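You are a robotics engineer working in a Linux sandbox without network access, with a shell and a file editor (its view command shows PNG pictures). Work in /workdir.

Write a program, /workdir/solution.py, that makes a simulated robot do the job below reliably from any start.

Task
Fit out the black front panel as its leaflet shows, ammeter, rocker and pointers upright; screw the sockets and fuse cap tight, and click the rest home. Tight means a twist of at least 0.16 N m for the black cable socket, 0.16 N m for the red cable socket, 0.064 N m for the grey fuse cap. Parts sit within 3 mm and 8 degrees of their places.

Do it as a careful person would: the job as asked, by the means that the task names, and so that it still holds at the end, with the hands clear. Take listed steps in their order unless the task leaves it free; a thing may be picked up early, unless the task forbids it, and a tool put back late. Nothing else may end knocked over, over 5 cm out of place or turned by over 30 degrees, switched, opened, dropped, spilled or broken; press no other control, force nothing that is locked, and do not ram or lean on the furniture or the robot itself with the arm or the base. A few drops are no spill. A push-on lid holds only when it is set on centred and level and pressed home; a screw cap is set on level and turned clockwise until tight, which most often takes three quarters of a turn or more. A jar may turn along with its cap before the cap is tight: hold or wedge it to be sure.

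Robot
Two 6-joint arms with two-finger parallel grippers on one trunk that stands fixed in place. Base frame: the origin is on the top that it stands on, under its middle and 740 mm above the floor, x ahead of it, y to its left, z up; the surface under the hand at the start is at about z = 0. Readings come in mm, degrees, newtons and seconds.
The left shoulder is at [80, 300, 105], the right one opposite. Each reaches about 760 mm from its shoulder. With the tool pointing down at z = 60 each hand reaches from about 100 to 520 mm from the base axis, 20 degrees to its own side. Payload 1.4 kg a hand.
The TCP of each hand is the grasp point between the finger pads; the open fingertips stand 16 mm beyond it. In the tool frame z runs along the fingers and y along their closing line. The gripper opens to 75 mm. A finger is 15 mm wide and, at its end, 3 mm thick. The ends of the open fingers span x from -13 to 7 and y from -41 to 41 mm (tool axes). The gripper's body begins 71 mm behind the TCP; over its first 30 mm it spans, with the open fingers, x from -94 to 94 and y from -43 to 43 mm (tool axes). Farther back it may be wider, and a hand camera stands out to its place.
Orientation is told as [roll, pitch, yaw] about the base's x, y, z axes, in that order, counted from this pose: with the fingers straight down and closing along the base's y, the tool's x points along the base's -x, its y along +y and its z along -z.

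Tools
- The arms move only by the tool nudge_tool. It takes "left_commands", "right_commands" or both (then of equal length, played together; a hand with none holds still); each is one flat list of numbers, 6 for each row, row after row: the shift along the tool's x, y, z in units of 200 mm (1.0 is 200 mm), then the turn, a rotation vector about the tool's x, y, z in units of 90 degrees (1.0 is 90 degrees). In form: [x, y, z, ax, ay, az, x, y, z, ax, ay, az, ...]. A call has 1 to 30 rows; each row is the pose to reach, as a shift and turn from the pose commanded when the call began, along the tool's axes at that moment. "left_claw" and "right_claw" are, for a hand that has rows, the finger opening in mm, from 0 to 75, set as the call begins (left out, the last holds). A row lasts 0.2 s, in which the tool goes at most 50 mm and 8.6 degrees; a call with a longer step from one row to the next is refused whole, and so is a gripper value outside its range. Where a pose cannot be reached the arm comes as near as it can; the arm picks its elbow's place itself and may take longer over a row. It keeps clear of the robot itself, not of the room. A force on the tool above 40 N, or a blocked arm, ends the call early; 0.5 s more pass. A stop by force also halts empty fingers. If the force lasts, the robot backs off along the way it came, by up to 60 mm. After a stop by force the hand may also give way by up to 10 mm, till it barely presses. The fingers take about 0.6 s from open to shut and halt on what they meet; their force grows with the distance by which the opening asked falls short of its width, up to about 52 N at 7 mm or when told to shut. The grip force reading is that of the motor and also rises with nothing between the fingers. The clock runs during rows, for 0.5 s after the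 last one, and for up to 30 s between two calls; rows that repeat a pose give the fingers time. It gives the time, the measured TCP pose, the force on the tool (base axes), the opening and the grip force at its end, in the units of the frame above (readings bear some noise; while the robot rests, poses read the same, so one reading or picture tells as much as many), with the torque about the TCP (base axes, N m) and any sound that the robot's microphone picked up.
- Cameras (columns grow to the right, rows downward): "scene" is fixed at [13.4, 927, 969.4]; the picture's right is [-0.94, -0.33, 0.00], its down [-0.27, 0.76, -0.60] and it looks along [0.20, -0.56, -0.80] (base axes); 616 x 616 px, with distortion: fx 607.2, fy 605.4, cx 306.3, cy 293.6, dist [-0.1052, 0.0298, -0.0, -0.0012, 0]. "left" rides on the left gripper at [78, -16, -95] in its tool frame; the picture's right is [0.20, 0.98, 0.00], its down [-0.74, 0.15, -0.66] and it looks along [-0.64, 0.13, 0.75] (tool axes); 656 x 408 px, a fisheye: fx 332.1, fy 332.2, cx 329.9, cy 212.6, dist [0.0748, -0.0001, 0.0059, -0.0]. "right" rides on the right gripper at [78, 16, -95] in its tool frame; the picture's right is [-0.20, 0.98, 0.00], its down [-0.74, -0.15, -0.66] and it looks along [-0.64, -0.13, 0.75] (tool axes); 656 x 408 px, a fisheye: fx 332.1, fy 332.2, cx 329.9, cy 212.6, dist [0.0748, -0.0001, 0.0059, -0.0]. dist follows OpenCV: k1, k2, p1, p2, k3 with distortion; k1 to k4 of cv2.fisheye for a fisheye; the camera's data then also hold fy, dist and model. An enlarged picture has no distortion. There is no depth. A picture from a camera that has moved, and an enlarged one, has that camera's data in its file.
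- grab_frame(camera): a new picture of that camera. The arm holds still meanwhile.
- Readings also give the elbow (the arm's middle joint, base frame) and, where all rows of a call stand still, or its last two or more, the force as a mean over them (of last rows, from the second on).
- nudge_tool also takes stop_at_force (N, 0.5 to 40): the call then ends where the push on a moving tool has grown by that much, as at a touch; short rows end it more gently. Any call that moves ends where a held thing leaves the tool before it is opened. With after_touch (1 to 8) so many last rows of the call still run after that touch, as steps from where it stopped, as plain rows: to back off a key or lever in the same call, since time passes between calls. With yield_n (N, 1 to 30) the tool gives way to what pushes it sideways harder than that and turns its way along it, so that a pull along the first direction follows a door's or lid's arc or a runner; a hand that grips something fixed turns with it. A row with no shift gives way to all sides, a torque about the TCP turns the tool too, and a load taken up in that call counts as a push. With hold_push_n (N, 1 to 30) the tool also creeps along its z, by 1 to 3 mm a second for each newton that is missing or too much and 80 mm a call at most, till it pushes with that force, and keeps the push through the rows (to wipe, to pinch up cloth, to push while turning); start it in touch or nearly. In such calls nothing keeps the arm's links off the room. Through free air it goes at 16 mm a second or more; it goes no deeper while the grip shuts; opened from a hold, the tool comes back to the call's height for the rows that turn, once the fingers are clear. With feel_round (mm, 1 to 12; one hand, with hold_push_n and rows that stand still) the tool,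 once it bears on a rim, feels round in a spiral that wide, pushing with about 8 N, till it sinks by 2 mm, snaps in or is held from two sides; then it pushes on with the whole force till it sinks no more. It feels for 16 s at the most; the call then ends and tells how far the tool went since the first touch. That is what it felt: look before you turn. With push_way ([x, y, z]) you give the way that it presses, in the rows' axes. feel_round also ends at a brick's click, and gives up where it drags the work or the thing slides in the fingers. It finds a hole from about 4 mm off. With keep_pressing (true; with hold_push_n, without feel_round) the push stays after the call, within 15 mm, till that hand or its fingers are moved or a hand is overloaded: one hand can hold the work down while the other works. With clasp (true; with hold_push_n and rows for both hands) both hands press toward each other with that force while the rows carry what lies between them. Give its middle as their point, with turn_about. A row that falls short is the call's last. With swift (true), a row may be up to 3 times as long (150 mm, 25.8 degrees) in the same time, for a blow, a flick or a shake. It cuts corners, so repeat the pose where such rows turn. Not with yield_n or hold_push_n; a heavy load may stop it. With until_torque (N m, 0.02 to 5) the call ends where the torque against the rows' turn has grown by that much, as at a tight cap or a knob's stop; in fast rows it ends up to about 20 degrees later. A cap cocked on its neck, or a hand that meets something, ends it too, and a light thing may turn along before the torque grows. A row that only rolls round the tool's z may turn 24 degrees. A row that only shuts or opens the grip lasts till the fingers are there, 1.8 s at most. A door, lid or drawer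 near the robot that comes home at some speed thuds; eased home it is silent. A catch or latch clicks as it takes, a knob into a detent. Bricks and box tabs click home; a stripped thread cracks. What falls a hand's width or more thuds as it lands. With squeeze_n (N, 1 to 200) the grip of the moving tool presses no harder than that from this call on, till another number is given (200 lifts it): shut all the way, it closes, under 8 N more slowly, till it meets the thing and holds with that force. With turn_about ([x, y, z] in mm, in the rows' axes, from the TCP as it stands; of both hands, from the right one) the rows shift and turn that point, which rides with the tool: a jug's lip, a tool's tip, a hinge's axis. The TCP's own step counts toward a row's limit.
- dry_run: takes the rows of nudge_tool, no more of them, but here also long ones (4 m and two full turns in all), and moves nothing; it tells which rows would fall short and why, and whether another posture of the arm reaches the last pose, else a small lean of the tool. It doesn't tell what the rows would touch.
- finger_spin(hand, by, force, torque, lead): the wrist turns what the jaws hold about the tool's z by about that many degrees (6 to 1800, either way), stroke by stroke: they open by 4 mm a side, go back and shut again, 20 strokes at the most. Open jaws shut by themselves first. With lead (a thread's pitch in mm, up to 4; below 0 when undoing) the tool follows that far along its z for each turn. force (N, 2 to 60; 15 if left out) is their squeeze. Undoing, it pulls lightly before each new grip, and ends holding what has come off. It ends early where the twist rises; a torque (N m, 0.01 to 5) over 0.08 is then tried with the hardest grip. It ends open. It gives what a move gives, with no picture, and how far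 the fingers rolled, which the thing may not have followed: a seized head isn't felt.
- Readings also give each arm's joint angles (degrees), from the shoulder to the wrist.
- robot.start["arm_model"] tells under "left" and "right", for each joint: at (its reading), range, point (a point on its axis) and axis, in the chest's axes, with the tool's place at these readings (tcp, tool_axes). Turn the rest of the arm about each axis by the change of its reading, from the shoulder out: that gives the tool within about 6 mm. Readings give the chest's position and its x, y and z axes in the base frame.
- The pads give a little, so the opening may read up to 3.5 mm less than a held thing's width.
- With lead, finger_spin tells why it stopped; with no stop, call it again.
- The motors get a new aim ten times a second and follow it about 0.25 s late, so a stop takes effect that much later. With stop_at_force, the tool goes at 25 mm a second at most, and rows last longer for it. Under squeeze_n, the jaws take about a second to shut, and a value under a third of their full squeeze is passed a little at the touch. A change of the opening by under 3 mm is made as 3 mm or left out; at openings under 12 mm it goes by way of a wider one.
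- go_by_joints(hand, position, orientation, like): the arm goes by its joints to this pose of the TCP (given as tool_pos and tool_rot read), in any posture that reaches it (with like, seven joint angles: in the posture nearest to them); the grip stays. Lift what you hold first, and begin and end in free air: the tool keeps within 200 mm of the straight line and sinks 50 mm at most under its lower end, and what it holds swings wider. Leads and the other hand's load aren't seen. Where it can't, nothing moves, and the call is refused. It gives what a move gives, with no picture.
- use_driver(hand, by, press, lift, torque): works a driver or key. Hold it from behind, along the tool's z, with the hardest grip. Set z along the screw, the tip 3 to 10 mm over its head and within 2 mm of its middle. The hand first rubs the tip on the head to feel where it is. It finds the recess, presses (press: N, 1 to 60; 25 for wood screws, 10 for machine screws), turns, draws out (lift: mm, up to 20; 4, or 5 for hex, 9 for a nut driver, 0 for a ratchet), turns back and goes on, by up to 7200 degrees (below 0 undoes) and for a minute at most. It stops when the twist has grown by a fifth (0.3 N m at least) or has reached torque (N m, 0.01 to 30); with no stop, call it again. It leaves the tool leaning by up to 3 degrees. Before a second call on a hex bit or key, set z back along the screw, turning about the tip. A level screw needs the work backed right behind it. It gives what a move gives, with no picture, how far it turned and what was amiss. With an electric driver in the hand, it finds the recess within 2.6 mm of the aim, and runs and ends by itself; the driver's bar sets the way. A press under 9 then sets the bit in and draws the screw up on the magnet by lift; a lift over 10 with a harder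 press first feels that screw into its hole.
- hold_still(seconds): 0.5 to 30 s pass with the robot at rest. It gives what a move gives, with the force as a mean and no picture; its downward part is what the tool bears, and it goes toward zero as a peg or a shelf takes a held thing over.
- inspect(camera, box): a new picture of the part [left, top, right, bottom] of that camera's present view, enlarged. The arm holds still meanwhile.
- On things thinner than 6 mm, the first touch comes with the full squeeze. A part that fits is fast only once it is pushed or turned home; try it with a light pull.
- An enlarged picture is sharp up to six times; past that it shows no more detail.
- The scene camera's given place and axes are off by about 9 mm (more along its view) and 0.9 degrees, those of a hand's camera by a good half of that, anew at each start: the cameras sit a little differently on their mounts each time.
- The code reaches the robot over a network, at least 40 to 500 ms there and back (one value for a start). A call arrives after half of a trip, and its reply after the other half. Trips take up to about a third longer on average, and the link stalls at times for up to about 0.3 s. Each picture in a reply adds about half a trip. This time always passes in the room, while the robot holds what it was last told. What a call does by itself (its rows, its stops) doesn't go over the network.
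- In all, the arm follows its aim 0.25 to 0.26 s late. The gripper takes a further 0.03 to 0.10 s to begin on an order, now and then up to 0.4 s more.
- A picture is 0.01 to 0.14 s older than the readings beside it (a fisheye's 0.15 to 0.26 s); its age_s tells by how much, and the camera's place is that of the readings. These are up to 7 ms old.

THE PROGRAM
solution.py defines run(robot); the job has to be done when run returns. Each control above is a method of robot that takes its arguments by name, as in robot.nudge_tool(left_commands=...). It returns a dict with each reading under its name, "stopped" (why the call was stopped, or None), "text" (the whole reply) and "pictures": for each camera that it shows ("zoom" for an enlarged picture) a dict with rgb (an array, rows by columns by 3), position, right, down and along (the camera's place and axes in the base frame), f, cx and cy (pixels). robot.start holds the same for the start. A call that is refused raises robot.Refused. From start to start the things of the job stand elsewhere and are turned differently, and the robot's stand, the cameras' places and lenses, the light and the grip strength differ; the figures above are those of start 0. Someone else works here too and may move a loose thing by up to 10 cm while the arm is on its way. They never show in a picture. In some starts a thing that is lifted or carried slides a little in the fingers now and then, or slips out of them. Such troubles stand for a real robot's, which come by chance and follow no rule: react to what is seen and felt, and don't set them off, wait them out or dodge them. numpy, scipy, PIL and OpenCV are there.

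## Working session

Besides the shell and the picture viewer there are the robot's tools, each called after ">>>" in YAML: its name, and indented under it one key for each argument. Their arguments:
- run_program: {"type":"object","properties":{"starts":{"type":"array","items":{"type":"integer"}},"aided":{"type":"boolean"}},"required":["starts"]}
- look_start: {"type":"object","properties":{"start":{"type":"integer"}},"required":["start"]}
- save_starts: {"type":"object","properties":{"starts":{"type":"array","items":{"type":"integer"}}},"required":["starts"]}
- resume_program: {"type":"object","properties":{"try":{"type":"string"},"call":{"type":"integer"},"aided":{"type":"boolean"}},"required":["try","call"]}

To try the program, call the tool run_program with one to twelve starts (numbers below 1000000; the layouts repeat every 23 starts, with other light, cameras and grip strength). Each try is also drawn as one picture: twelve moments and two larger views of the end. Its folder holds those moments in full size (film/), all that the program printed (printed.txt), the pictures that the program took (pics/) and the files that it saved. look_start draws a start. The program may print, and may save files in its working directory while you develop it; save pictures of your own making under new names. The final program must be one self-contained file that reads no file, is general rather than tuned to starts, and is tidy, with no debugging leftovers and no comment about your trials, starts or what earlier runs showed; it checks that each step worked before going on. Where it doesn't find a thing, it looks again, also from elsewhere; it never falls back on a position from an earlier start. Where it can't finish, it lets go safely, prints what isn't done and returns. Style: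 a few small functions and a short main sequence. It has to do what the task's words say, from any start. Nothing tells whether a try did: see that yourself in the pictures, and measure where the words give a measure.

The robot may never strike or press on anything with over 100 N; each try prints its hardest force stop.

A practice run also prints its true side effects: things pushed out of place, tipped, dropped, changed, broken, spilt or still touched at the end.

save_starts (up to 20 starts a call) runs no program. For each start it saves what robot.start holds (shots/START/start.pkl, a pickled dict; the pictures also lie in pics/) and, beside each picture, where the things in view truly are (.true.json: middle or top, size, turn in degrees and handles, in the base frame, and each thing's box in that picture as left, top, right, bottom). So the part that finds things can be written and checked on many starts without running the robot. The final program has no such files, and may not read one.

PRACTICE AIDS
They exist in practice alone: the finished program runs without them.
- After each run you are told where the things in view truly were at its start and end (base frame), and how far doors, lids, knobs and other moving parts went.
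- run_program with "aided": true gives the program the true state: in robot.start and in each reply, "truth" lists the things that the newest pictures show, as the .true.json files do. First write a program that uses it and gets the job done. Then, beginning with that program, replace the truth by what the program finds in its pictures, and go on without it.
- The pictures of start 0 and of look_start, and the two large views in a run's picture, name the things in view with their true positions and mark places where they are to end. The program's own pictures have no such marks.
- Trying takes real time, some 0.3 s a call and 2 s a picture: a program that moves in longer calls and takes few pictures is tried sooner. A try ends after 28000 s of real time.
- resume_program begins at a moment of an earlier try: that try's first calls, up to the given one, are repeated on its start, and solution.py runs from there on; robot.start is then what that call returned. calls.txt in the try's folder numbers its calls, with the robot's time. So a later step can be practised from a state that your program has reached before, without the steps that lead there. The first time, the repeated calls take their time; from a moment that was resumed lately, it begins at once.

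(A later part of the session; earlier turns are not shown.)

```bash
cd /workdir/dev; cat panel.py bench.py plan.py
```

```text
# ---------------------------------------------------------------- the panel

PANEL_VIEWS = [(290, 10, 0, 0), (200, 0, 0, 0), (210, 0, -20, 75), (210, 25, 5, 90),
               (250, 10, 20, 30), (200, 0, 15, -70), (220, 25, -10, -80), (240, 25, -15, 0)]


def darkest_patch(view):
    """Where a dark slab of the panel's size lies on the lighter table."""
    xs, ys = np.arange(0, 700, 4.0), np.arange(0, 800, 4.0)
    cells = np.stack(np.meshgrid(xs, ys, [PANEL_TOP], indexing="ij"), -1).reshape(-1, 3)
    seen = view.shows(cells).reshape(len(xs), -1)
    grey = view.sample(view.pixels(cells).reshape(len(xs), -1, 2)).max(2)
    dark = np.where(grey < 0.62 * np.percentile(grey[seen], 75), 1.0, -1.0) * seen
    inner, outer = (cv2.boxFilter(dark, -1, size, normalize=False) for size in ((47, 57), (67, 77)))
    score = (2 * inner - outer) * np.outer(abs(xs - 330) < 130, abs(ys - 400) < 200)
    i, j = np.unravel_index(score.argmax(), dark.shape)
    return shift(xs[i], ys[j], PANEL_TOP)


def sight_panel(arm, view, guess, doubt):
    """Fits the panel near a guess that may be off by doubt mm; a good fit counts as a sighting."""
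    rng, best = np.random.default_rng(0), (guess, 0.0)
    for k in range(1 + int(doubt / 2)):
        start = guess @ shift(*rng.normal(size=2) * doubt * min(k, 1))
        start = align(view, PANEL, start, doubt * np.array([1, 1, 0.4, 0.17, 0.17, 0.17]))
        found = fit(view, PANEL, start, (30, 30, 20, 6, 6, 6), reaches=(3, 2, 1.5, 1, 0.5, 0.5))
        best = max(best, found, key=lambda pair: pair[1])
        if best[1] > 0.72:
            break
    note("panel", six(best[0]), best[1], k)
    if best[1] < 0.6:
        return None
    arm.sightings.append((arm.read, inv(best[0]) @ view.camera))
    return best[0]


def find_panel(arm):
    """Finds the panel, and calibrates the arm by looking at it from several sides."""
    panel, middle = None, np.array([330, 400, PANEL_TOP])
    for stance in PANEL_VIEWS * 2:
        arm.travel(gaze(middle, *stance), left_claw=75)
        view = arm.look()
        guess = darkest_patch(view) if panel is None else panel
        seen = sight_panel(arm, view, guess, 16 / (1 + len(arm.sightings)))
        if seen is not None:
            panel = arm.calibrate(seen)
            middle = panel[:3, 3]
        if len(arm.sightings) == len(PANEL_VIEWS):
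            break
    return panel
# ---------------------------------------------------------------- the loose parts on the table

FLAT = np.eye(3)[:2]
TABLE = np.stack(np.meshgrid(np.arange(20, 560, 4.0), np.arange(-180, 820, 4.0), 12.0,
                             indexing="ij"), -1)[:, :, 0]
# Bearing and range from the arm's foot, then the stance of the look.
SURVEY = [(-50, 200, 280, -5), (-42, 420, 350, 10), (-15, 470, 350, 10), (15, 260, 330, 0, -20, 90),
          (45, 430, 350, 10), (65, 220, 280, -5), (0, 170, 280, -5)]


def polar(bearing, distance):
    return apply(upright(*FOOT[:2], bearing), (distance, 0, 0))


def things_in(views, panel):
    """The places on the table where most views show something other than its plain top."""
    busy = []
    for view in views:
        image = np.sqrt(view.rgb / view.table + 0.05)
        size = int(view.lens["f"] / 16) | 1
        plain = cv2.medianBlur(np.uint8(np.clip(image * 150, 0, 255)), 2 * size + 1) / 150
        odd = np.float32(ramp(norm(image - plain, axis=2), 0.05, 0.3)) * view.clear
        odd, u = cv2.GaussianBlur(odd, (0, 0), size / 7), view.pixels(TABLE)
        seen = (norm(TABLE - view.camera[:3, 3], axis=2) < 520) & (view.sample(u, view.clear) > 0.9)
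        busy.append(np.ma.masked_where(~seen, view.sample(u, odd)))
    busy = np.ma.median(np.ma.stack(busy), 0).filled(0)
    x, y, _ = np.moveaxis(apply(inv(panel), TABLE), -1, 0)
    busy[(x > -135) & (abs(y) < 120) | (x > 135) & (abs(y) < 190)] = 0
    busy = cv2.GaussianBlur(busy, (0, 0), 1.5)
    return TABLE[(busy == cv2.dilate(busy, np.ones((7, 7)))) & (busy > 0.05)]


def best_match(patch, shape, poses, axes=FLAT, reach=25):
    return max((patch.match(shape, pose, axes, reach) for pose in poses), key=lambda pair: pair[0])


def identify(views, place, parts, wanted):
    """For each part, how well it suits the thing at a place, and its pose there."""
    def worth(view):
        ring = view.pixels(place + circle(40, 0, n=8))[None]
        return view.scale(shift(*place)) * (view.sample(ring, view.clear).mean() - 0.4)

    patches = [Patch(view, place, 72) for view in sorted(views, key=worth)[:-4:-1] if worth(view) > 0]
    shown = {hue for hue in HUES for patch in patches if patch.colours[hue].sum() > 20}
    for part in parts if patches else ():
        if part.name.split()[0] not in HUES.keys() - shown:
            poses = part.lies(*place[:2], part.rests if part is wanted else part.rests[:part.usual])
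            score, pose = best_match(patches[0], part.shape, poses, reach=max(25, part.shape.radius))
            scores = [patch.match(part.shape, pose, FLAT, 6)[0] for patch in patches[1:]]
            yield np.mean([score, *scores]), part, oriented(patches[0].view, part, pose)


def oriented(view, part, pose):
    """The pose, turned about the part's own axis to where its mark shows best."""
    if not part.mark or pose[2, 2] < 0.4:
        return pose
    step = 1 if len(part.widths) == 1 else 90 * len(set(part.widths))
    poses = [pose @ turn(z=angle) for angle in range(0, 360, step)]
    light, dark = (view.sample(view.pixels(np.array([apply(T, points) for T in poses]))).min(2).mean(1)
                   for points in part.mark)
    return poses[np.argmax(light - dark)]


class Bench:
    """What is known of the table: the panel, the parts still loose and other things."""

    def __init__(self, arm, panel):
        self.arm, self.panel = arm, panel
        self.loose, self.places, self.things, self.guesses = list(PARTS), {}, [], []

    def look(self, *aim):
        view = self.arm.look(*aim)
        view.cover(FIXTURE, self.panel)
        view.cover(STAND, np.eye(4))
        return view

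    def seat(self, part):
        return self.panel @ shift(*part.seat)

    def survey(self, wanted=None, swing=0):
        """Looks over the whole table and notes which part each thing on it may be."""
        views = []
        for bearing, distance, *stance in SURVEY:
            self.arm.travel(gaze(polar(bearing + swing, distance), *stance), left_claw=0)
            views.append(self.look())
        self.things, self.places = things_in(views, self.panel), {}
        self.guesses = [match for place in self.things for match in identify(views, place, self.loose, wanted)]
        self.assign()

    def assign(self):
        """Gives each loose part that has no place the best of the guesses left."""
        for score, part, pose in sorted(self.guesses, key=lambda match: -match[0]):
            taken = [p.middle(T) for p, T in self.places.items()]
            free = all(norm(part.middle(pose) - place) > 22 for place in taken)
            if score > 0.13 and free and part in self.loose and part not in self.places:
                self.places[part] = pose
                note("guess", part.name, score, part.middle(pose), pose[2, 2], heading(pose[:, 0]))
        taken = [p.middle(T) for p, T in self.places.items()]
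        self.things = [place for place in self.things if all(norm(place - p) > 48 for p in taken)]

    def measure(self, part):
        """Takes a close look at a part; where it is not, that place is given up."""
        place = part.middle(self.places.pop(part))
        self.guesses = [(score, p, T) for score, p, T in self.guesses
                        if p is not part or norm(p.middle(T) - place) > 25]
        view = self.look(place, 60)
        found = sorted(identify([view], place, self.loose, part), key=lambda match: -match[0])
        note("measure", part.name, [(p.name, round(s, 2)) for s, p, _ in found[:3]])
        for score, seen, pose in found:
            if seen is part and score > max(0.25, 0.85 * found[0][0]):
                pose, support = fit(view, part.shape, pose, (4, 4, 0.7, 1, 1, 10))
                self.places[part] = oriented(view, part, pose)
                note("  at", part.middle(pose), "low", apply(pose, part.shape.corners)[:, 2].min(), "tilt", pose[2, 2], "yaw", heading(self.places[part][:, 0]), support)
                show(view, part.shape, self.places[part], part)
                return True
        return False

    def find(self, part):
        """Looks at the places where a part may be, and over the whole table when they run out."""
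        for swing in (None, 0, 12, -12):
            if swing is not None:
                self.survey(part, swing)
            for _ in range(3):
                if part in self.places:
                    self.arm.travel(gaze(part.middle(self.places[part]), 230), left_claw=75)
                    if self.measure(part):
                        return True
                    self.assign()
        return False
# ---------------------------------------------------------------- choosing grasps

PAD = 12.0  # the point of the pads that takes a part lies this far beyond the TCP


def skin(*solids, step):
    """Points all over the faces of convex solids."""
    points = [weights @ solid[face] for solid in solids for face in ConvexHull(solid).simplices
              for n in [int(np.ptp(solid[face], axis=0).max() / step) + 1]
              for weights in [np.array([(i, j, n - i - j) for i in range(n + 1)
                                        for j in range(n + 1 - i)]) / n]]
    points = np.vstack(points)
    return points[np.unique((points / step * 1.5).round(), axis=0, return_index=True)[1]]


FINGER_SKIN = np.vstack([FINGERS[1].corners] + [
    skin(points, step=step) for (_, points), step in zip(FINGERS[1].solids, (3, 6, 9, 12))])
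BODY_SKIN = skin(block(112, 92, -135, -68, -42), block(36, 40, -118, -72, 78, -17),
                 block(60, 30, -130, -95, 35, -17), step=14)
WRIST_SKIN = skin(block(150, 76, -40, 92, 40), step=25)


def hand_points(T, q, opening):
    finger = FINGER_SKIN + (0, opening / 2, 0)
    hand = apply(T, np.vstack([finger, finger * (1, -1, 1), BODY_SKIN]))
    return np.vstack([hand, apply(links(q)[3], WRIST_SKIN)])


class Relief:
    """The heights of all that stands on the table, save one part, tightly and with room to spare."""

    CORNER = np.array([-200, -300])

    def __init__(self, bench, part):
        self.offsets = bench.arm.errors[:6]
        things = [(FIXTURE, bench.panel), (STAND, np.eye(4))]
        things += [(p.shape, bench.seat(p)) for p in PARTS if p not in bench.loose]
        things += [(p.shape, pose) for p, pose in bench.places.items() if p is not part]
        solids = [apply(pose, points) for shape, pose in things for _, points in shape.solids]
        x, y = np.indices((1100, 1300)) + self.CORNER[:, None, None]
        ahead, across = (row[0] * x + row[1] * y + row[3] for row in inv(bench.panel)[:2])
        leaflets = np.where(abs(across) < 235, ahead - 135, 0)
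        if part in bench.places:  # the other job's leaflet may stand anywhere beside or behind it
            near_x, near_y, _ = part.middle(bench.places[part])
            foot = np.where(y < near_y - 35, 478, max(478, near_x + 25))
            leaflets = np.maximum(leaflets, np.where(y < 130, x - foot, 0))
        heights = np.float32(np.clip(1.95 * leaflets, 0, 270))
        self.tight = cv2.dilate(self.add(heights, solids), np.ones((3, 3)))
        clutter = [lathe((40, 0), (40, 18)) + place for place in bench.things]
        self.roomy = cv2.dilate(self.add(heights, clutter), np.ones((13, 13)))

    def add(self, heights, solids):
        drawn = np.zeros_like(heights)
        for points in sorted(solids, key=lambda points: points[:, 2].max()):
            outline = cv2.convexHull(np.int32(points[:, 1::-1] - self.CORNER[::-1] + 0.5))
            cv2.fillConvexPoly(drawn, outline, points[:, 2].max())
        return np.maximum(heights, drawn, out=heights)

    def cost(self, T, opening):
        """How awkward a tool pose is; infinite where the hand cannot be."""
        q = joints_for(T)
        slack = slack_of(q - self.offsets)
        if slack < 2.5 or q[2] < 15:
            return np.inf
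        points = hand_points(T, q, opening)
        cells = tuple(np.clip(points[:, :2] - self.CORNER + 0.5, 0, 1099).astype(int).T)
        gaps = points[:, 2] - self.tight[cells]
        if gaps.min() < 0.5:
            return np.inf
        crowded = np.mean(points[:, 2] < self.roomy[cells] + 3)
        near_foot = max(85 - norm(points[points[:, 2] < 190, :2] - FOOT[:2], axis=1).min(), 0)
        return 30 * crowded ** 0.5 + near_foot / 3 + 15 / slack + 30 / q[2]


@dataclass(eq=False)
class Grasp:
    tool: np.ndarray     # the tool's pose on the table
    held: np.ndarray     # the part's pose in the tool, once the fingers have squared it
    opening: float
    cost: float


def hover(T):
    return shift(z=20) @ T @ shift(z=-25)


def tipped(angle, tilt):
    """A tilt that lifts the side that lies in the direction of an angle."""
    return turn(z=angle) @ turn(y=-tilt) @ turn(z=-angle)


class Plan:
    """The ways to take one part and bring it home, among all that stands on the table."""

    def __init__(self, bench, part):
        self.arm, self.part, self.seat = bench.arm, part, bench.seat(part)
        self.relief, self.known = Relief(bench, part), {}

    def grasps(self, pose, most=180, skew=0):
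        """The grasps of the part at a pose that lean from its axis by at most so many degrees."""
        part, pad = self.part, apply(pose, (0, 0, self.part.grip))
        skewed = shift(*pad) @ turn(z=skew) @ shift(*-pad) @ pose
        for spin in range(0, 360, 15 if len(part.widths) == 1 else 90):
            for lean in range(-most, most + 1, 5) if abs((pose @ turn(z=spin))[2, 1]) < 0.12 else ():
                held = inv(downward((0, 0, part.grip), spin, lean) @ shift(z=-PAD))
                tool = skewed @ inv(held)
                if tool[2, 2] < -0.64:
                    across = apply(inv(tool) @ pose, part.shape.corners)
                    width = 2 * abs(across[across[:, 2] < 17, 1]).max()
                    cost, opening = min((self.relief.cost(tool, width + spare) + 12 / spare,
                                         min(width + spare, 75)) for spare in (6, 14))
                    if cost < np.inf and width < 71 and self.relief.cost(hover(tool), opening) < np.inf:
                        cost += 1.5 * abs(skew) + 7 * np.arccos(min(-tool[2, 2], 1))
                        yield Grasp(tool, held, opening, cost)

    def dock(self, held):
        """The cost of the best way to bring the part home in this hold, and its pose there."""
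        part, key = self.part, (held[:3, 2 * (not self.part.mark):3].round(2) + 0).tobytes()
            ways = []
            for yaw in range(0, 1 if part.mark else 360, 15):
                pose = self.seat @ turn(z=yaw)
                ways.append((max(self.relief.cost(shift(z=up) @ pose @ inv(held), max(part.widths) + 8)
                                 for up in (1, part.travel + 10)), pose))
            self.known[key] = min(ways, key=lambda way: way[0])

    def dip(self, home, held):
        """The direction, in the part's frame, in which its foot is best tipped up to enter."""
        angles = range(45, 360, 90) if len(self.part.widths) > 1 else range(0, 360, 30)
        rim = shift(z=self.part.travel) @ home
        return min(angles, key=lambda angle: self.relief.cost(
            rim @ tipped(angle, self.part.dip) @ inv(held), max(self.part.widths)))

    def press(self):
        """The pose of the shut fingers on top of the part in its seat."""
        top = apply(self.seat, (0, 0, self.part.shape.corners[:, 2].max()))
        poses = [downward(top, heading(top - FOOT) + yaw, lean) @ shift(-6 * np.sign(lean), 0, -16)
                 for lean in (5, 10, 15, 20, 25, -10) for yaw in (0, 45, -45, 90, -90)]
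        poses.sort(key=lambda T: self.relief.cost(shift(z=20) @ T, 0) + 8 * np.arccos(-T[2, 2]))
        return next((T for T in poses if self.arm.can_reach(T, shift(z=-30) @ T)), poses[0])

    def direct(self, pose):
        """The cost and the grasp of each way to fit the part from this pose, the best first."""
        ways = [(grasp.cost + self.dock(grasp.held)[0], grasp)
                for grasp in self.grasps(pose, self.part.lean)]
        return sorted([way for way in ways if way[0] < np.inf], key=lambda way: way[0])

    def depots(self):
        """Poses for setting the part down in the clearest places, each with the cost still to come."""
        part, room = self.part, cv2.distanceTransform(np.uint8(self.relief.roomy == 0), cv2.DIST_L2, 3)
        spots = [polar(b, r) for b in range(-60, 75, 6) for r in (200, 240, 280, 320, 360)]
        spots = [p for p in spots if 100 < p[0] and 20 < p[1] < 660]
        for _ in range(4):
            spot = max(spots, key=lambda p: room[tuple((p[:2] - Relief.CORNER).astype(int))])
            spots = [p for p in spots if norm(p - spot) > 70]
            for tilt in part.rests:
                if max(tilt) < 180 and (max(tilt) or part.shape.middle[2] < 0.85 * min(part.widths) + 2):
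                    for top in range(0, 360, 30 if part.mark or max(tilt) else 360):
                        yaw = heading(spot - FOOT) + top - heading(turn(*tilt)[:, 2])
                        pose = part.resting(*spot[:2], yaw, tilt)
                        rests = [cost for cost, _ in self.direct(pose)]
                        if max(tilt) and part.lean < 45:
                            rests += [20 + grasp.cost for grasp in self.grasps(pose, 50)]
                        yield min(rests, default=90), pose

    def choose(self, pose):
        """A grasp, and where to set the part down first if that is the better way."""
        ways = [(cost, grasp, None) for cost, grasp in self.direct(pose)]
        for cost, grasp, _ in ways[:6]:
            if cost < 18 and self.arm.can_reach(grasp.tool):
                note("plan direct", cost, len(ways), grasp.opening)
                return grasp, None
        skews = (0, -20, 20, -40, 40) if len(self.part.widths) > 1 or pose[2, 2] < 0.9 else (0,)
        grasps = sorted((grasp for skew in skews for grasp in self.grasps(pose, 180, skew)),
                        key=lambda grasp: grasp.cost)[:80]
        for rest, depot in self.depots():
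            for grasp in grasps:
                tool = depot @ inv(grasp.held)
                if tool[2, 2] < -0.6 and abs(tool[2, 1]) < 0.1:
                    cost = grasp.cost + self.relief.cost(tool, grasp.opening + 6) + 5 * (1 + tool[2, 2])
                    ways.append((cost + rest + 5, grasp, depot))
        tried = set()
        for cost, grasp, depot in sorted(ways, key=lambda way: way[0]):
            if cost < np.inf and grasp not in tried and len(tried) < 25:
                tried.add(grasp)
                if self.arm.can_reach(grasp.tool):
                    note("plan", cost, grasp.cost, len(grasps), len(tried), depot is not None and (depot[:3, 3], depot[2, 2]))
                    return grasp, depot
        return None, None
```

```bash
cd /workdir/dev; cat job.py tail.py e7.py e8.py u2.py mont.py blob.sh lg.sh ls.sh; ls /workdir /workdir/runs /workdir/shots /workdir/tmp
```

```text
# ---------------------------------------------------------------- handling the parts


def take(bench, part):
    """Picks a part up; returns its pose in the tool and where to set it down first, if anywhere."""
    arm = bench.arm
    for looks in range(4):
        grasp, depot = Plan(bench, part).choose(bench.places[part])
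        if grasp is None:
            return None, None
        off = six(inv(arm.pose) @ hover(grasp.tool))
        if looks and norm(off[:3]) < 25 and norm(off[3:]) < 20:
            break
        arm.travel(hover(grasp.tool), left_claw=grasp.opening)
        if not bench.measure(part):
            return None, None
    arm.move(grasp.tool @ shift(z=-22), 2.5, left_claw=grasp.opening)
    arm.move(grasp.tool, 1.5)
    note("grasp off", six(inv(grasp.tool) @ arm.pose), "held", six(inv(DOWN) @ grasp.held))
    held = inv(arm.pose) @ grasp.tool @ grasp.held
    arm.grip(0, squeeze_n=40)
    arm.move(shift(z=35) @ arm.pose)
    held = in_hand(bench, part, shift(y=-apply(held, (0, 0, part.grip))[1]) @ held)
    return held, depot


def in_hand(bench, part, held):
    """The part's pose in the tool as the camera shows it, or None if the hand has lost it."""
    arm = bench.arm
    if arm.width < 5:
        return None
    pose = arm.pose @ held
    view = arm.look(part.middle(pose), 60)
    pose, support = fit(view, part.shape, pose, (2, 2, 1, 2, 4, 2), arm.pose, (3, 2, 1.3, 0.8, 0.5, 0.4))
    note("in hand", six(inv(held) @ inv(arm.pose) @ pose), support)
    show(view, part.shape, pose, part)
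    return inv(arm.pose) @ pose


def let_go(arm):
    """Eases any push, opens the fingers and draws them back."""
    arm.slide(arm.pose)
    arm.grip(arm.width + 12)
    arm.move(hover(arm.pose), 8)


def put_down(bench, part, held, depot):
    arm, tool = bench.arm, depot @ inv(held)
    arm.travel(shift(z=20) @ tool)
    arm.move(shift(z=6) @ tool, 2)
    arm.slide(shift(z=-4) @ tool)
    note("down off", six(inv(depot) @ arm.pose @ held))
    bench.places[part] = depot
    let_go(arm)


def bring(bench, part, held):
    """Holds the part over its seat; returns its pose when home and its pose in the tool."""
    arm = bench.arm
    _, home = Plan(bench, part).dock(held)
    arm.travel(shift(z=part.travel + 14) @ home @ inv(held))
    held = in_hand(bench, part, held)
    if held is None:
        return None, None
    view = arm.look()
    view.screens.append((part.shape, arm.pose @ held))
    panel, support = fit(view, PANEL, bench.panel, (2, 2, 2, 0.5, 0.5, 0.5), reaches=(3, 2, 1.5, 1, 0.5, 0.5))
    note("local", apply(inv(bench.panel) @ panel, part.seat) - part.seat, six(inv(bench.panel) @ panel)[3:], support)
    return panel @ inv(bench.panel) @ home, held


def slip_in(bench, part, home, held):
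    """Dips one edge of the part in, draws it to the wall, rights it and lets it sink; returns how deep."""
    arm, rim = bench.arm, shift(z=part.travel) @ home
    angle = Plan(bench, part).dip(home, held)
    way = (rim @ turn(z=angle))[:3, 0] * (-1 if part.cup else 1)
    aside = 3.5 if len(part.widths) > 1 else 2.0

    def at(out, up, tilt):
        return shift(*way * out) @ shift(z=up) @ rim @ tipped(angle, tilt) @ inv(held)

    def where(s): note(s, angle, six(inv(rim) @ arm.pose @ held))
    arm.move(at(aside, 7, part.dip), 1.0)
    where("above")
    arm.slide(at(aside, -7, part.dip))
    where("dipped")
    arm.slide(at(-7, -7, part.dip))
    where("dragged")
    arm.slide(at(-6, -8, 0))
    where("righted")
    arm.slide(at(0, -part.travel - 6, 0))
    where("sunk")
    return (rim - arm.pose @ held)[2, 3]


def press(bench, part):
    arm, tool = bench.arm, Plan(bench, part).press()
    arm.travel(shift(z=22) @ tool, left_claw=0)
    arm.move(shift(z=10) @ tool, 1.5)
    arm.slide(shift(z=-7) @ tool)
    note("touch", six(inv(tool) @ arm.pose))
    arm.follow(line(arm.aim, shift(z=-90) @ tool, 6), True, stop_at_force=24)
    note("pressed", six(inv(tool) @ arm.pose))
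    arm.move(shift(z=30) @ tool, 8)


def screw(bench, part, home, held):
    arm = bench.arm
    for _ in range(3):
        arm.heed(arm.robot.finger_spin(hand="left", by=720, force=25, torque=1.3 * part.twist, lead=2))
        note("spun", six(inv(home) @ arm.pose @ held))
        if arm.reply["stopped"]:
            break
    arm.move(hover(arm.pose), 8)
import pickle, time
np.set_printoptions(precision=2, suppress=True, linewidth=200)
LOG = open('log.txt', 'w'); RECS = []; CALLS = []; T0 = time.time()
def note(*a):
    print(f'[{time.time()-T0:5.0f}]', *[round(float(x), 2) if isinstance(x, (float, np.floating)) else x for x in a], file=LOG, flush=True)
def extra(r): return ' / '.join(l for l in r['text'].split('\n') if l and not l.startswith(('left_', 'right_', 'chest', 'clock', 'left joints allow', 'right joints allow')))
class Spy:
    def __init__(s, robot): s.robot = robot; s.start = robot.start; s.Refused = robot.Refused; s.n = 0
    def __getattr__(s, name):
        def f(**k):
            r = getattr(s.robot, name)(**k); s.n += 1
            CALLS.append((s.n, name, k, {a: b for a, b in r.items() if a != 'pictures'})); pickle.dump(CALLS, open('calls.pkl', 'wb'))
            o = {a: b for a, b in k.items() if a not in ('left_commands', 'camera', 'hand')}
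            if name in ('inspect', 'grab_frame'): note(f'#{s.n}', name)
            elif name == 'dry_run': note(f'#{s.n}', name, r['text'][:150])
            else: note(f'#{s.n}', name[:6], len(k.get('left_commands', [])) // 6, o or '', 't', r['clock'], r['left_tool_pos'], 'F', r['left_ft_force'], 'Tz', r['left_torque'][2], 'w', r['left_width'], r['left_grip_force'], extra(r))
            return r
        return f
_look = Arm.look
def look(self, *a, **k):
    v = _look(self, *a, **k)
    RECS.append(dict(n=self.robot.n, lens={k: x for k, x in v.lens.items() if k != 'rgb'}, camera=v.camera, pose=self.pose, read=self.read, width=self.width, errors=self.errors, tag=getattr(self, 'tag', '')))
    pickle.dump(RECS, open('recs.pkl', 'wb'))
    return v
Arm.look = look
def truths(robot):
    t = robot.start['truth']
    if isinstance(t, dict): t = [x for v in t.values() for x in (v['things'] if isinstance(v, dict) else v)]
    return {x['name']: x for x in t}
SHOWN = [0]
def show(view, shape, pose, part, more=()):
    im = view.lens['rgb']; u = view.pixels(apply(pose, shape.corners)); c = (u.min(0) + u.max(0)) / 2
    h = max(np.ptp(u, axis=0).max() * 0.85, 30); s = 150 / h
    M = np.array([[s, 0, 150 - s * c[0]], [0, s, 150 - s * c[1]]])
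    im = cv2.warpAffine(im, M, (300, 300), flags=cv2.INTER_CUBIC)
    for sh, T in [(shape, pose), *more]:
        for p in view.edges(sh, T)[1]: cv2.circle(im, tuple(np.round((M[:, :2] @ p + M[:, 2]) * 16).astype(int)), 10, (255, 0, 255), -1, cv2.LINE_AA, 4)
    SHOWN[0] += 1
    cv2.imwrite(f"s{RECS[-1]['n']:03d}_{part.name.replace(' ', '')}.png", np.ascontiguousarray(im[..., ::-1]))
def keep(bench, **more):
    ix = PARTS.index
    pickle.dump(dict(panel=bench.panel, errors=bench.arm.errors, sightings=bench.arm.sightings, loose=[ix(p) for p in bench.loose],
                     places={ix(p): T for p, T in bench.places.items()}, clutter=bench.things, guesses=[(a, ix(p), T) for a, p, T in bench.guesses], **more), open(f'state{bench.arm.robot.n:03d}.pkl', 'wb'))
def restore(robot, blob):
    import base64
    d = pickle.loads(base64.b64decode(blob)); arm = Arm.__new__(Arm)
    arm.snaps = 0; arm.robot, arm.errors, arm.sightings = robot, d['errors'], d['sightings']; arm.heed(robot.start)
    arm.lens = robot.grab_frame(camera='left')['pictures']['left']; arm.mount = inv(arm.read) @ read_camera(arm.lens)
    bench = Bench(arm, d['panel']); bench.loose = [PARTS[i] for i in d['loose']]
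    bench.places = {PARTS[i]: T for i, T in d['places'].items()}; bench.things = d['clutter']; bench.more = d; arm.snaps = 0
    bench.guesses = [(a, PARTS[i], T) for a, i, T in d.get('guesses', [])]
    return bench
def job(bench, parts):
    arm = bench.arm
    for part in parts:
        note('=====', part.name); keep(bench)
        for _ in range(5):
            if not bench.find(part): held = None; break
            held, depot = take(bench, part)
            if held is None: continue
            if depot is not None: put_down(bench, part, held, depot); held = None; continue
            home, held = bring(bench, part, held)
            if held is not None: break
        if held is None: continue
        keep(bench, home=home, held=held); snaps = arm.snaps
        for _ in range(3):
            if slip_in(bench, part, home, held) > 4: break
            arm.look(part.middle(arm.pose @ held), 50)
            arm.move(shift(z=part.travel + 10) @ home @ inv(held)); held = in_hand(bench, part, held)
        keep(bench, home=home, held=held)
        if part.twist: screw(bench, part, home, held)
        else: let_go(arm)
        def seen():
            view = arm.look(part.middle(home), 50)
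            pose, sup = fit(view, part.shape, home, (1, 1, 5, 2, 2, 3), reaches=(4, 3, 2, 1, .5, .4)); note('seen', six(inv(home) @ pose), sup); show(view, part.shape, pose, part)
        seen(); bench.places.pop(part, None)
        if not part.twist and arm.snaps == snaps: press(bench, part); seen()
        bench.loose.remove(part)
def run(robot):
    robot = Spy(robot); arm = Arm(robot)
    panel = find_panel(arm); note('PANEL', six(panel), arm.errors)
    bench = Bench(arm, panel); bench.survey(); keep(bench)
    job(bench, PARTS)
    arm.travel(gaze(panel[:3, 3], 230, 15), left_claw=75); arm.look(); arm.look(panel[:3, 3], 130)
def run(robot):
    robot = Spy(robot); bench = restore(robot, BLOB); arm = bench.arm; part = PARTS[0]
    home = bench.seat(part); top = apply(home, (0, 0, 34.6))
    tool = downward(top, heading(home[:, 0]), 0) @ shift(z=-16)
    def where(s): note(s, six(inv(tool) @ arm.pose))
    arm.move(shift(z=10) @ tool, 1.5, left_claw=0, squeeze_n=10); where('over')
    arm.move(shift(z=-2) @ tool); where('touch')
    for f in (6, 10, 14, 18, 22, 26, 30, 30):
        arm.stay(8, hold_push_n=f); where('at')
        if 'click' in arm.reply['text']: print(arm.reply['text']); break
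    arm.move(shift(z=40) @ tool, 3)
    view = arm.look(part.middle(home), 50)
    pose, sup = fit(view, part.shape, home, (1, 1, 5, 2, 2, 3)); note('seen', six(inv(home) @ pose), sup); show(view, part.shape, pose, part)
import pickle,json,glob,sys,time
for f in ('geo','kin','vis','models'): exec(open(f'/workdir/dev/{f}.py').read())
np.set_printoptions(precision=2,suppress=True,linewidth=170)
def campose(c):
    T=np.eye(4);T[:3,:3]=Rotation.from_matrix(np.array([c['right'],c['down'],c['along']]).T).as_matrix();T[:3,3]=c['position'];return T
def toolpose(r):
    T=shift(*r['left_tool_pos']);T[:3,:3]=Rotation.from_euler('xyz',r['left_tool_rot'],degrees=True).as_matrix()@np.diag([-1.,1,-1]);return T
def load(f):
    c=json.load(open(f[:-4]+'.json'))
    c={k:(np.array(v) if isinstance(v,list) else v) for k,v in c.items()}
    c['rgb']=cv2.imread(f)[...,::-1].copy();return c
def save(f,im): cv2.imwrite(f,np.ascontiguousarray(im[...,::-1]))
def draw(view,items,s=2,box=None,im=None):
    im=view.lens['rgb'] if im is None else im;o=np.zeros(2)
    if box is not None: im=im[max(box[1],0):box[3],max(box[0],0):box[2]];o=np.maximum(box[:2],0)
    im=cv2.resize(im,None,fx=s,fy=s,interpolation=cv2.INTER_CUBIC)
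    for sh,T in items:
        for u in view.edges(sh,T)[1]: cv2.circle(im,tuple(np.round(((u-o+.5)*s-.5)*16).astype(int)),12,(255,0,255),-1,cv2.LINE_AA,4)
    return im
def tile(ims,cols):
    H=max(i.shape[0] for i in ims);W=max(i.shape[1] for i in ims);o=[]
    for i in ims:
        c=np.zeros((H,W,3),np.uint8);c[:i.shape[0],:i.shape[1]]=i;o.append(c)
    while len(o)%cols:o.append(o[0]*0)
    return np.vstack([np.hstack(o[k:k+cols]) for k in range(0,len(o),cols)])

from scipy.spatial import cKDTree
def fit_params(build,x0,sig,reaches=(2,1,.6,.4,.3),step=.02,verbose=True):
    """build(x)-> list of (view,shape,pose)"""
    x0=np.array(x0,float);x=x0.copy();sig=np.array(sig,float)
    for reach in reaches:
        data=[]
        for v,sh,T in build(x):
            m=match_edges(v,sh,T,reach);p,n,aim,w,spread=m
            u=v.pixels(apply(T,p));data.append((u+n*(aim-(u*n).sum(1))[:,None],n,w,spread))
        def res(x):
            o=[]
            for (v,sh,T),(m,n,w,spread) in zip(build(x),data):
                _,u,a,_=v.edges(sh,T)
                f=lambda n:np.c_[n[:,0]**2-n[:,1]**2,2*n[:,0]*n[:,1]]*15
                _,i=cKDTree(np.c_[u,f(a)]).query(np.c_[m,f(n)]);o.append(((m-u[i])*a[i]).sum(1)*np.sign((a[i]*n).sum(1))/spread)
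            return np.concatenate(o)
        w=np.concatenate([d[2] for d in data]);e=res(x)
        J=np.array([np.clip((res(x+step*d)-e)/step,-60,60) for d in np.eye(len(x))]).T;dx=np.zeros(len(x));Pm=np.diag(3/sig**2)
        for _ in range(8):
            t=w/(1+(e+J@dx)**2);dx=-np.linalg.solve((J.T*t)@J+Pm,(J.T*t)@e+Pm@(x-x0))
        x+=dx
    if verbose: print('support',np.mean(w*(abs(e+J@dx)<2)).round(2),'sd',np.sqrt(np.diag(inv((J.T*t)@J+Pm))))
    return x
for f in ('parts','match','arm','panel','bench','plan'): exec(open(f'/workdir/dev/{f}.py').read())
def note(*a): print(*a)
def views_of(run,final=True):
    """Views of a run, with the last calibration."""
    recs=pickle.load(open(f'/workdir/runs/{run}/recs.pkl','rb'))
    files=[f for f in sorted(glob.glob(f'/workdir/runs/{run}/pics/*.png')) if not f.split('/')[-1].startswith('000')]
    files=files[-len(recs):]
    V=[];E=np.r_[recs[-1]['errors'],-2,0,0][:19]
    for r,f in zip(recs,files):
        lens=dict(r['lens'],rgb=cv2.imread(f)[...,::-1].copy())
        cam,pose=r['camera'],r['pose']
        if final:
            M=inv(pose)@cam@inv(motion(r['errors'][10:16]));pose=true_tool(r['read'],E);cam=pose@M@motion(E[10:16])
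        v=View(lens,cam,[(FINGERS[s],pose@shift(y=s*r['width']/2)) for s in FINGERS]);v.tag=r['tag'];v.n=r['n'];v.pose=pose;v.file=f;v.width=r['width'];V.append(v)
    return V
def rect(v,P,z,xr,yr,s=2):
    xs=np.arange(xr[1],xr[0],-1/s);ys=np.arange(yr[1],yr[0],-1/s)
    c=apply(P,np.stack(np.meshgrid(xs,ys,[z],indexing='ij'),-1).reshape(-1,3))
    u=v.pixels(c).reshape(len(xs),-1,2).astype(np.float32)
    im=cv2.remap(v.lens['rgb'],u[...,0],u[...,1],cv2.INTER_CUBIC)
    for x in range(-1000,1000,50):
        i=int((xr[1]-x)*s);j=int((yr[1]-x)*s)
        if 0<=i<im.shape[0]: im[i,::4]=(255,0,255);cv2.putText(im,str(x),(0,i),0,.35,(255,255,0))
        if 0<=j<im.shape[1]: im[::4,j]=(255,0,255);cv2.putText(im,str(x),(j,10),0,.35,(255,255,0))
    return im
NAMES=dict(zip([p.name for p in PARTS],['ammeter','mains rocker','green lamp lens','yellow lamp lens','black cable socket','red cable socket','panel fuse','grey fuse cap','red pointer knob','blue pointer knob']))
LAY=pickle.load(open('/workdir/tmp/layouts.pkl','rb'))
def cover(V,P):
    for v in V: v.cover(FIXTURE,P);v.cover(STAND,np.eye(4))
    return V
import sys,cv2,numpy as np
# mont.py out cols scale files...
out,cols,sc=sys.argv[1],int(sys.argv[2]),float(sys.argv[3]);fs=sys.argv[4:]
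ims=[cv2.imread(f) for f in fs]
H=max(i.shape[0] for i in ims);W=max(i.shape[1] for i in ims)
o=[]
for f,i in zip(fs,ims):
    c=np.zeros((H,W,3),np.uint8);c[:i.shape[0],:i.shape[1]]=i
    c=cv2.resize(c,None,fx=sc,fy=sc,interpolation=cv2.INTER_AREA if sc<1 else cv2.INTER_CUBIC)
    cv2.putText(c,f.split('/')[-1][:-4][:28],(4,14),0,.5,(255,0,255),1,cv2.LINE_AA);o.append(c)
while len(o)%cols:o.append(o[0]*0)
cv2.imwrite(out,np.vstack([np.hstack(o[k:k+cols]) for k in range(0,len(o),cols)]))
#!/bin/bash
echo "BLOB = '$(base64 -w0 /workdir/runs/$1/state$2.pkl)'" > /workdir/dev/blob.py
#!/bin/bash
# lg.sh run from-pattern [to-pattern]
sed -n "/$2/,${3:-\$}p" /workdir/runs/$1/log.txt | grep -v "grab_frame\|inspect" | sed -E "s/np.float64//g; s/(\.[0-9])[0-9]{5,}/\1/g; s/nudge_ //; s/'//g; s/left_//g; s/stops so far: [0-9]+, the hardest at [0-9]+ N//; s/, push_way: \[[^]]*\]//; s/ +/ /g; s/, / /g; s/^\[ *[0-9]+\] //" | cut -c1-${W:-250}
#!/bin/bash
# condensed log: run from [to]
W=600 /workdir/dev/lg.sh "$@" | python3 -c "
import sys,re
n='';out=[]
for l in sys.stdin:
    l=l.strip()
    if l.startswith('#'):
        n=l.split()[0];m=re.search(r' w [\d.]+ [\d.]+ (.+)',l)
        if m: out.append(n+'!'+re.sub(r'; the commanded pose is now the measured one|\(left hand\)|stopped in ','',m.group(1))[:${X:-110}])
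        elif 'dry_run' in l and 'every row' not in l: out.append('dry!')
        continue
    if l.startswith(('guess','plan direct','local','above','dipped','dragged','righted','grasp off')) and not ${A:-0}: continue
    l=re.sub(r'(\d\.\d)\d(?=[ \]])',r'\1',l) if '[' in l and not l.startswith(('measure','in hand','seen','at')) else l
    if l.startswith('measure'): l=re.sub(r'[()\[\]]','',l.split('[',1)[1])[:${M:-32}]
    if l.startswith('at '): l=re.sub(r'(\d+)\.\d+(?=[ \]].*low)',r'\1',l).replace('tilt','t').replace('yaw','y')
    if l.startswith('====='): out.append('\n'+n+' '+l)
    else: out.append(l.replace('[ ','[').replace(' ]',']'))
print(' | '.join(out))"
/workdir:
dev
pics
runs
shots
solution.py
start0
tmp

/workdir/runs:
002_start1
004_start1
005_start0
006_start0
007_start5
008_start5
009_start29
009_start6
010_start0
010_start29
010_start6
011_start0
012_start0
013_start0
013_start19
013_start8
014_start15
014_start5
014_start6
015_start5
016_start5
017_start5
018_start5
019_start15
019_start5
019_start6

/workdir/shots:
0
1
10
11
12
13
14
15
16
17
18
19
2
20
21
22
23
24
25
26
27
28
29
3
30
31
32
33
34
35
36
37
38
39
4
5
6
7
8
9

/workdir/tmp:
a.png
a_010_start0.png
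a_010_start29.png
a_010_start6.png
b.png
c1.py
f1.py
f2.py
f3.py
f4.py
i1.py
i2.py
layouts.pkl
log.txt
m0.png
m12.png
m18.png
m6.png
mont.py
p1.py
p2.py
p3.py
panel_009_start29.png
panel_009_start6.png
pnp_010_start0.pkl
pnp_010_start29.pkl
pnp_010_start6.pkl
ps.py
s1.py
s2.py
v1.py
z.png
```

```bash
cd /workdir; ls runs/019_start6 | grep -v '^s[0-9]' | head -60; ls runs/019_start6/film; tail -3 runs/019_start6/log.txt | cut -c1-200; cat runs/019_start6/printed.txt | head; cat shots/0/pics/000_scene.true.json | head -c 3000
```

```text
calls.pkl
calls.txt
film
film.png
log.txt
pics
printed.txt
recs.pkl
solution.py
state031.pkl
state044.pkl
state061.pkl
state073.pkl
state122.pkl
state139.pkl
state152.pkl
state169.pkl
state194.pkl
state206.pkl
state238.pkl
state266.pkl
state276.pkl
state289.pkl
state296.pkl
state301.pkl
state319.pkl
state325.pkl
state330.pkl
state386.pkl
state400.pkl
state415.pkl
state419.pkl
state439.pkl
state446.pkl
state457.pkl
state484.pkl
state490.pkl
00_0s.png
01_43s.png
02_91s.png
03_129s.png
04_201s.png
05_278s.png
06_347s.png
07_479s.png
08_795s.png
09_1074s.png
10_1259s.png
11_1397s.png
[ 1855] #501 nudge_ 7 {'left_claw': 75} t 1396.2 [340.5, 384.9, 160.4] F [0.7, 0.2, 1.0] Tz -0.02 w 75.1 0.0 stops so far: 1, the hardest at 42 N
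[ 1858] #502 grab_frame
[ 1861] #503 inspect
{"time_s": 0.0, "things": [{"name": "panel fuse", "centre": [250.0, 160.0, 19.0], "size": [10.0, 10.0, 38.0], "yaw": 104.0, "tilt": 0, "foot_top_z": [0.0, 38.0], "box": [316, 243, 322, 258]}, {"name": "ammeter", "centre": [388.0, 633.0, 18.0], "size": [52.0, 52.0, 35.0], "yaw": -103.0, "tilt": 0, "foot_top_z": [0.0, 35.0], "box": [123, 413, 169, 458]}, {"name": "mains rocker", "centre": [363.0, 223.0, 17.0], "size": [24.0, 32.0, 34.0], "yaw": -92.0, "tilt": 0, "foot_top_z": [0.0, 34.0], "box": [245, 250, 265, 269]}, {"name": "green lamp lens", "centre": [132.0, 339.0, 8.0], "size": [16.0, 16.0, 30.0], "yaw": 52.0, "tilt": 95, "foot_top_z": [-1.0, 17.0], "box": [341, 335, 356, 347]}, {"name": "yellow lamp lens", "centre": [454.0, 132.0, 8.0], "size": [16.0, 16.0, 30.0], "yaw": 40.0, "tilt": 95, "foot_top_z": [-1.0, 17.0], "box": [232, 216, 239, 224]}, {"name": "black cable socket", "centre": [409.0, 738.0, 17.0], "size": [36.0, 36.0, 33.0], "yaw": -79.0, "tilt": 0, "foot_top_z": [0.0, 33.0], "box": [91, 476, 117, 502]}, {"name": "red cable socket", "centre": [100.0, 463.0, 17.0], "size": [36.0, 36.0, 33.0], "yaw": 90.0, "tilt": 0, "foot_top_z": [0.0, 33.0], "box": [335, 389, 356, 411]}, {"name": "grey fuse cap", "centre": [166.0, 605.0, 10.0], "size": [22.0, 22.0, 20.0], "yaw": -132.0, "tilt": 0, "foot_top_z": [0.0, 21.0], "box": [272, 458, 287, 475]}, {"name": "red pointer knob", "centre": [278.0, 700.0, 11.0], "size": [36.0, 36.0, 21.0], "yaw": -130.0, "tilt": 0, "foot_top_z": [0.0, 21.0], "box": [179, 486, 203, 512]}, {"name": "blue pointer knob", "centre": [426.0, 283.0, 11.0], "size": [28.0, 28.0, 21.0], "yaw": -34.0, "tilt": 0, "foot_top_z": [0.0, 21.0], "box": [208, 268, 222, 284]}, {"name": "red scrap tray", "centre": [300.0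, -340.0, 15.0], "size": [100.0, 120.0, 30.0], "yaw": -90.0, "tilt": 0, "foot_top_z": [0.0, 30.0], "box": [335, 85, 392, 126]}, {"name": "red guard knob", "centre": [220.0, -235.0, 9.0], "size": [27.0, 27.0, 17.0], "yaw": 180.0, "tilt": 0, "foot_top_z": [0.0, 17.0], "box": [377, 133, 389, 144]}, {"name": "panel leaflet", "centre": [568.0, 458.0, 133.0], "size": [420.0, 193.0, 265.0], "yaw": -93.0, "tilt": 0, "foot_top_z": [0.0, 265.0], "box": [-26, 142, 202, 443]}, {"name": "drive leaflet", "centre": [579.0, -125.0, 133.0], "size": [420.0, 193.0, 265.0], "yaw": -90.0, "tilt": 0, "foot_top_z": [0.0, 265.0], "box": [142, -11, 295, 199]}, {"name": "worn drive roller", "centre": [410.0, 45.0, 6.0], "size": [40.0, 40.0, 12.0], "yaw": -90.0, "tilt": 0, "foot_top_z": [0.0, 12.0], "box": [257, 190, 276, 205]}, {"name": "yellow roller knob", "centre": [340.0, 45.0, 9.0], "size": [27.0, 27.0, 17.0], "yaw": 180.0, "tilt": 0, "foot_top_z": [0.0, 17.0], "box": [290, 198, 302, 211]}]}
```

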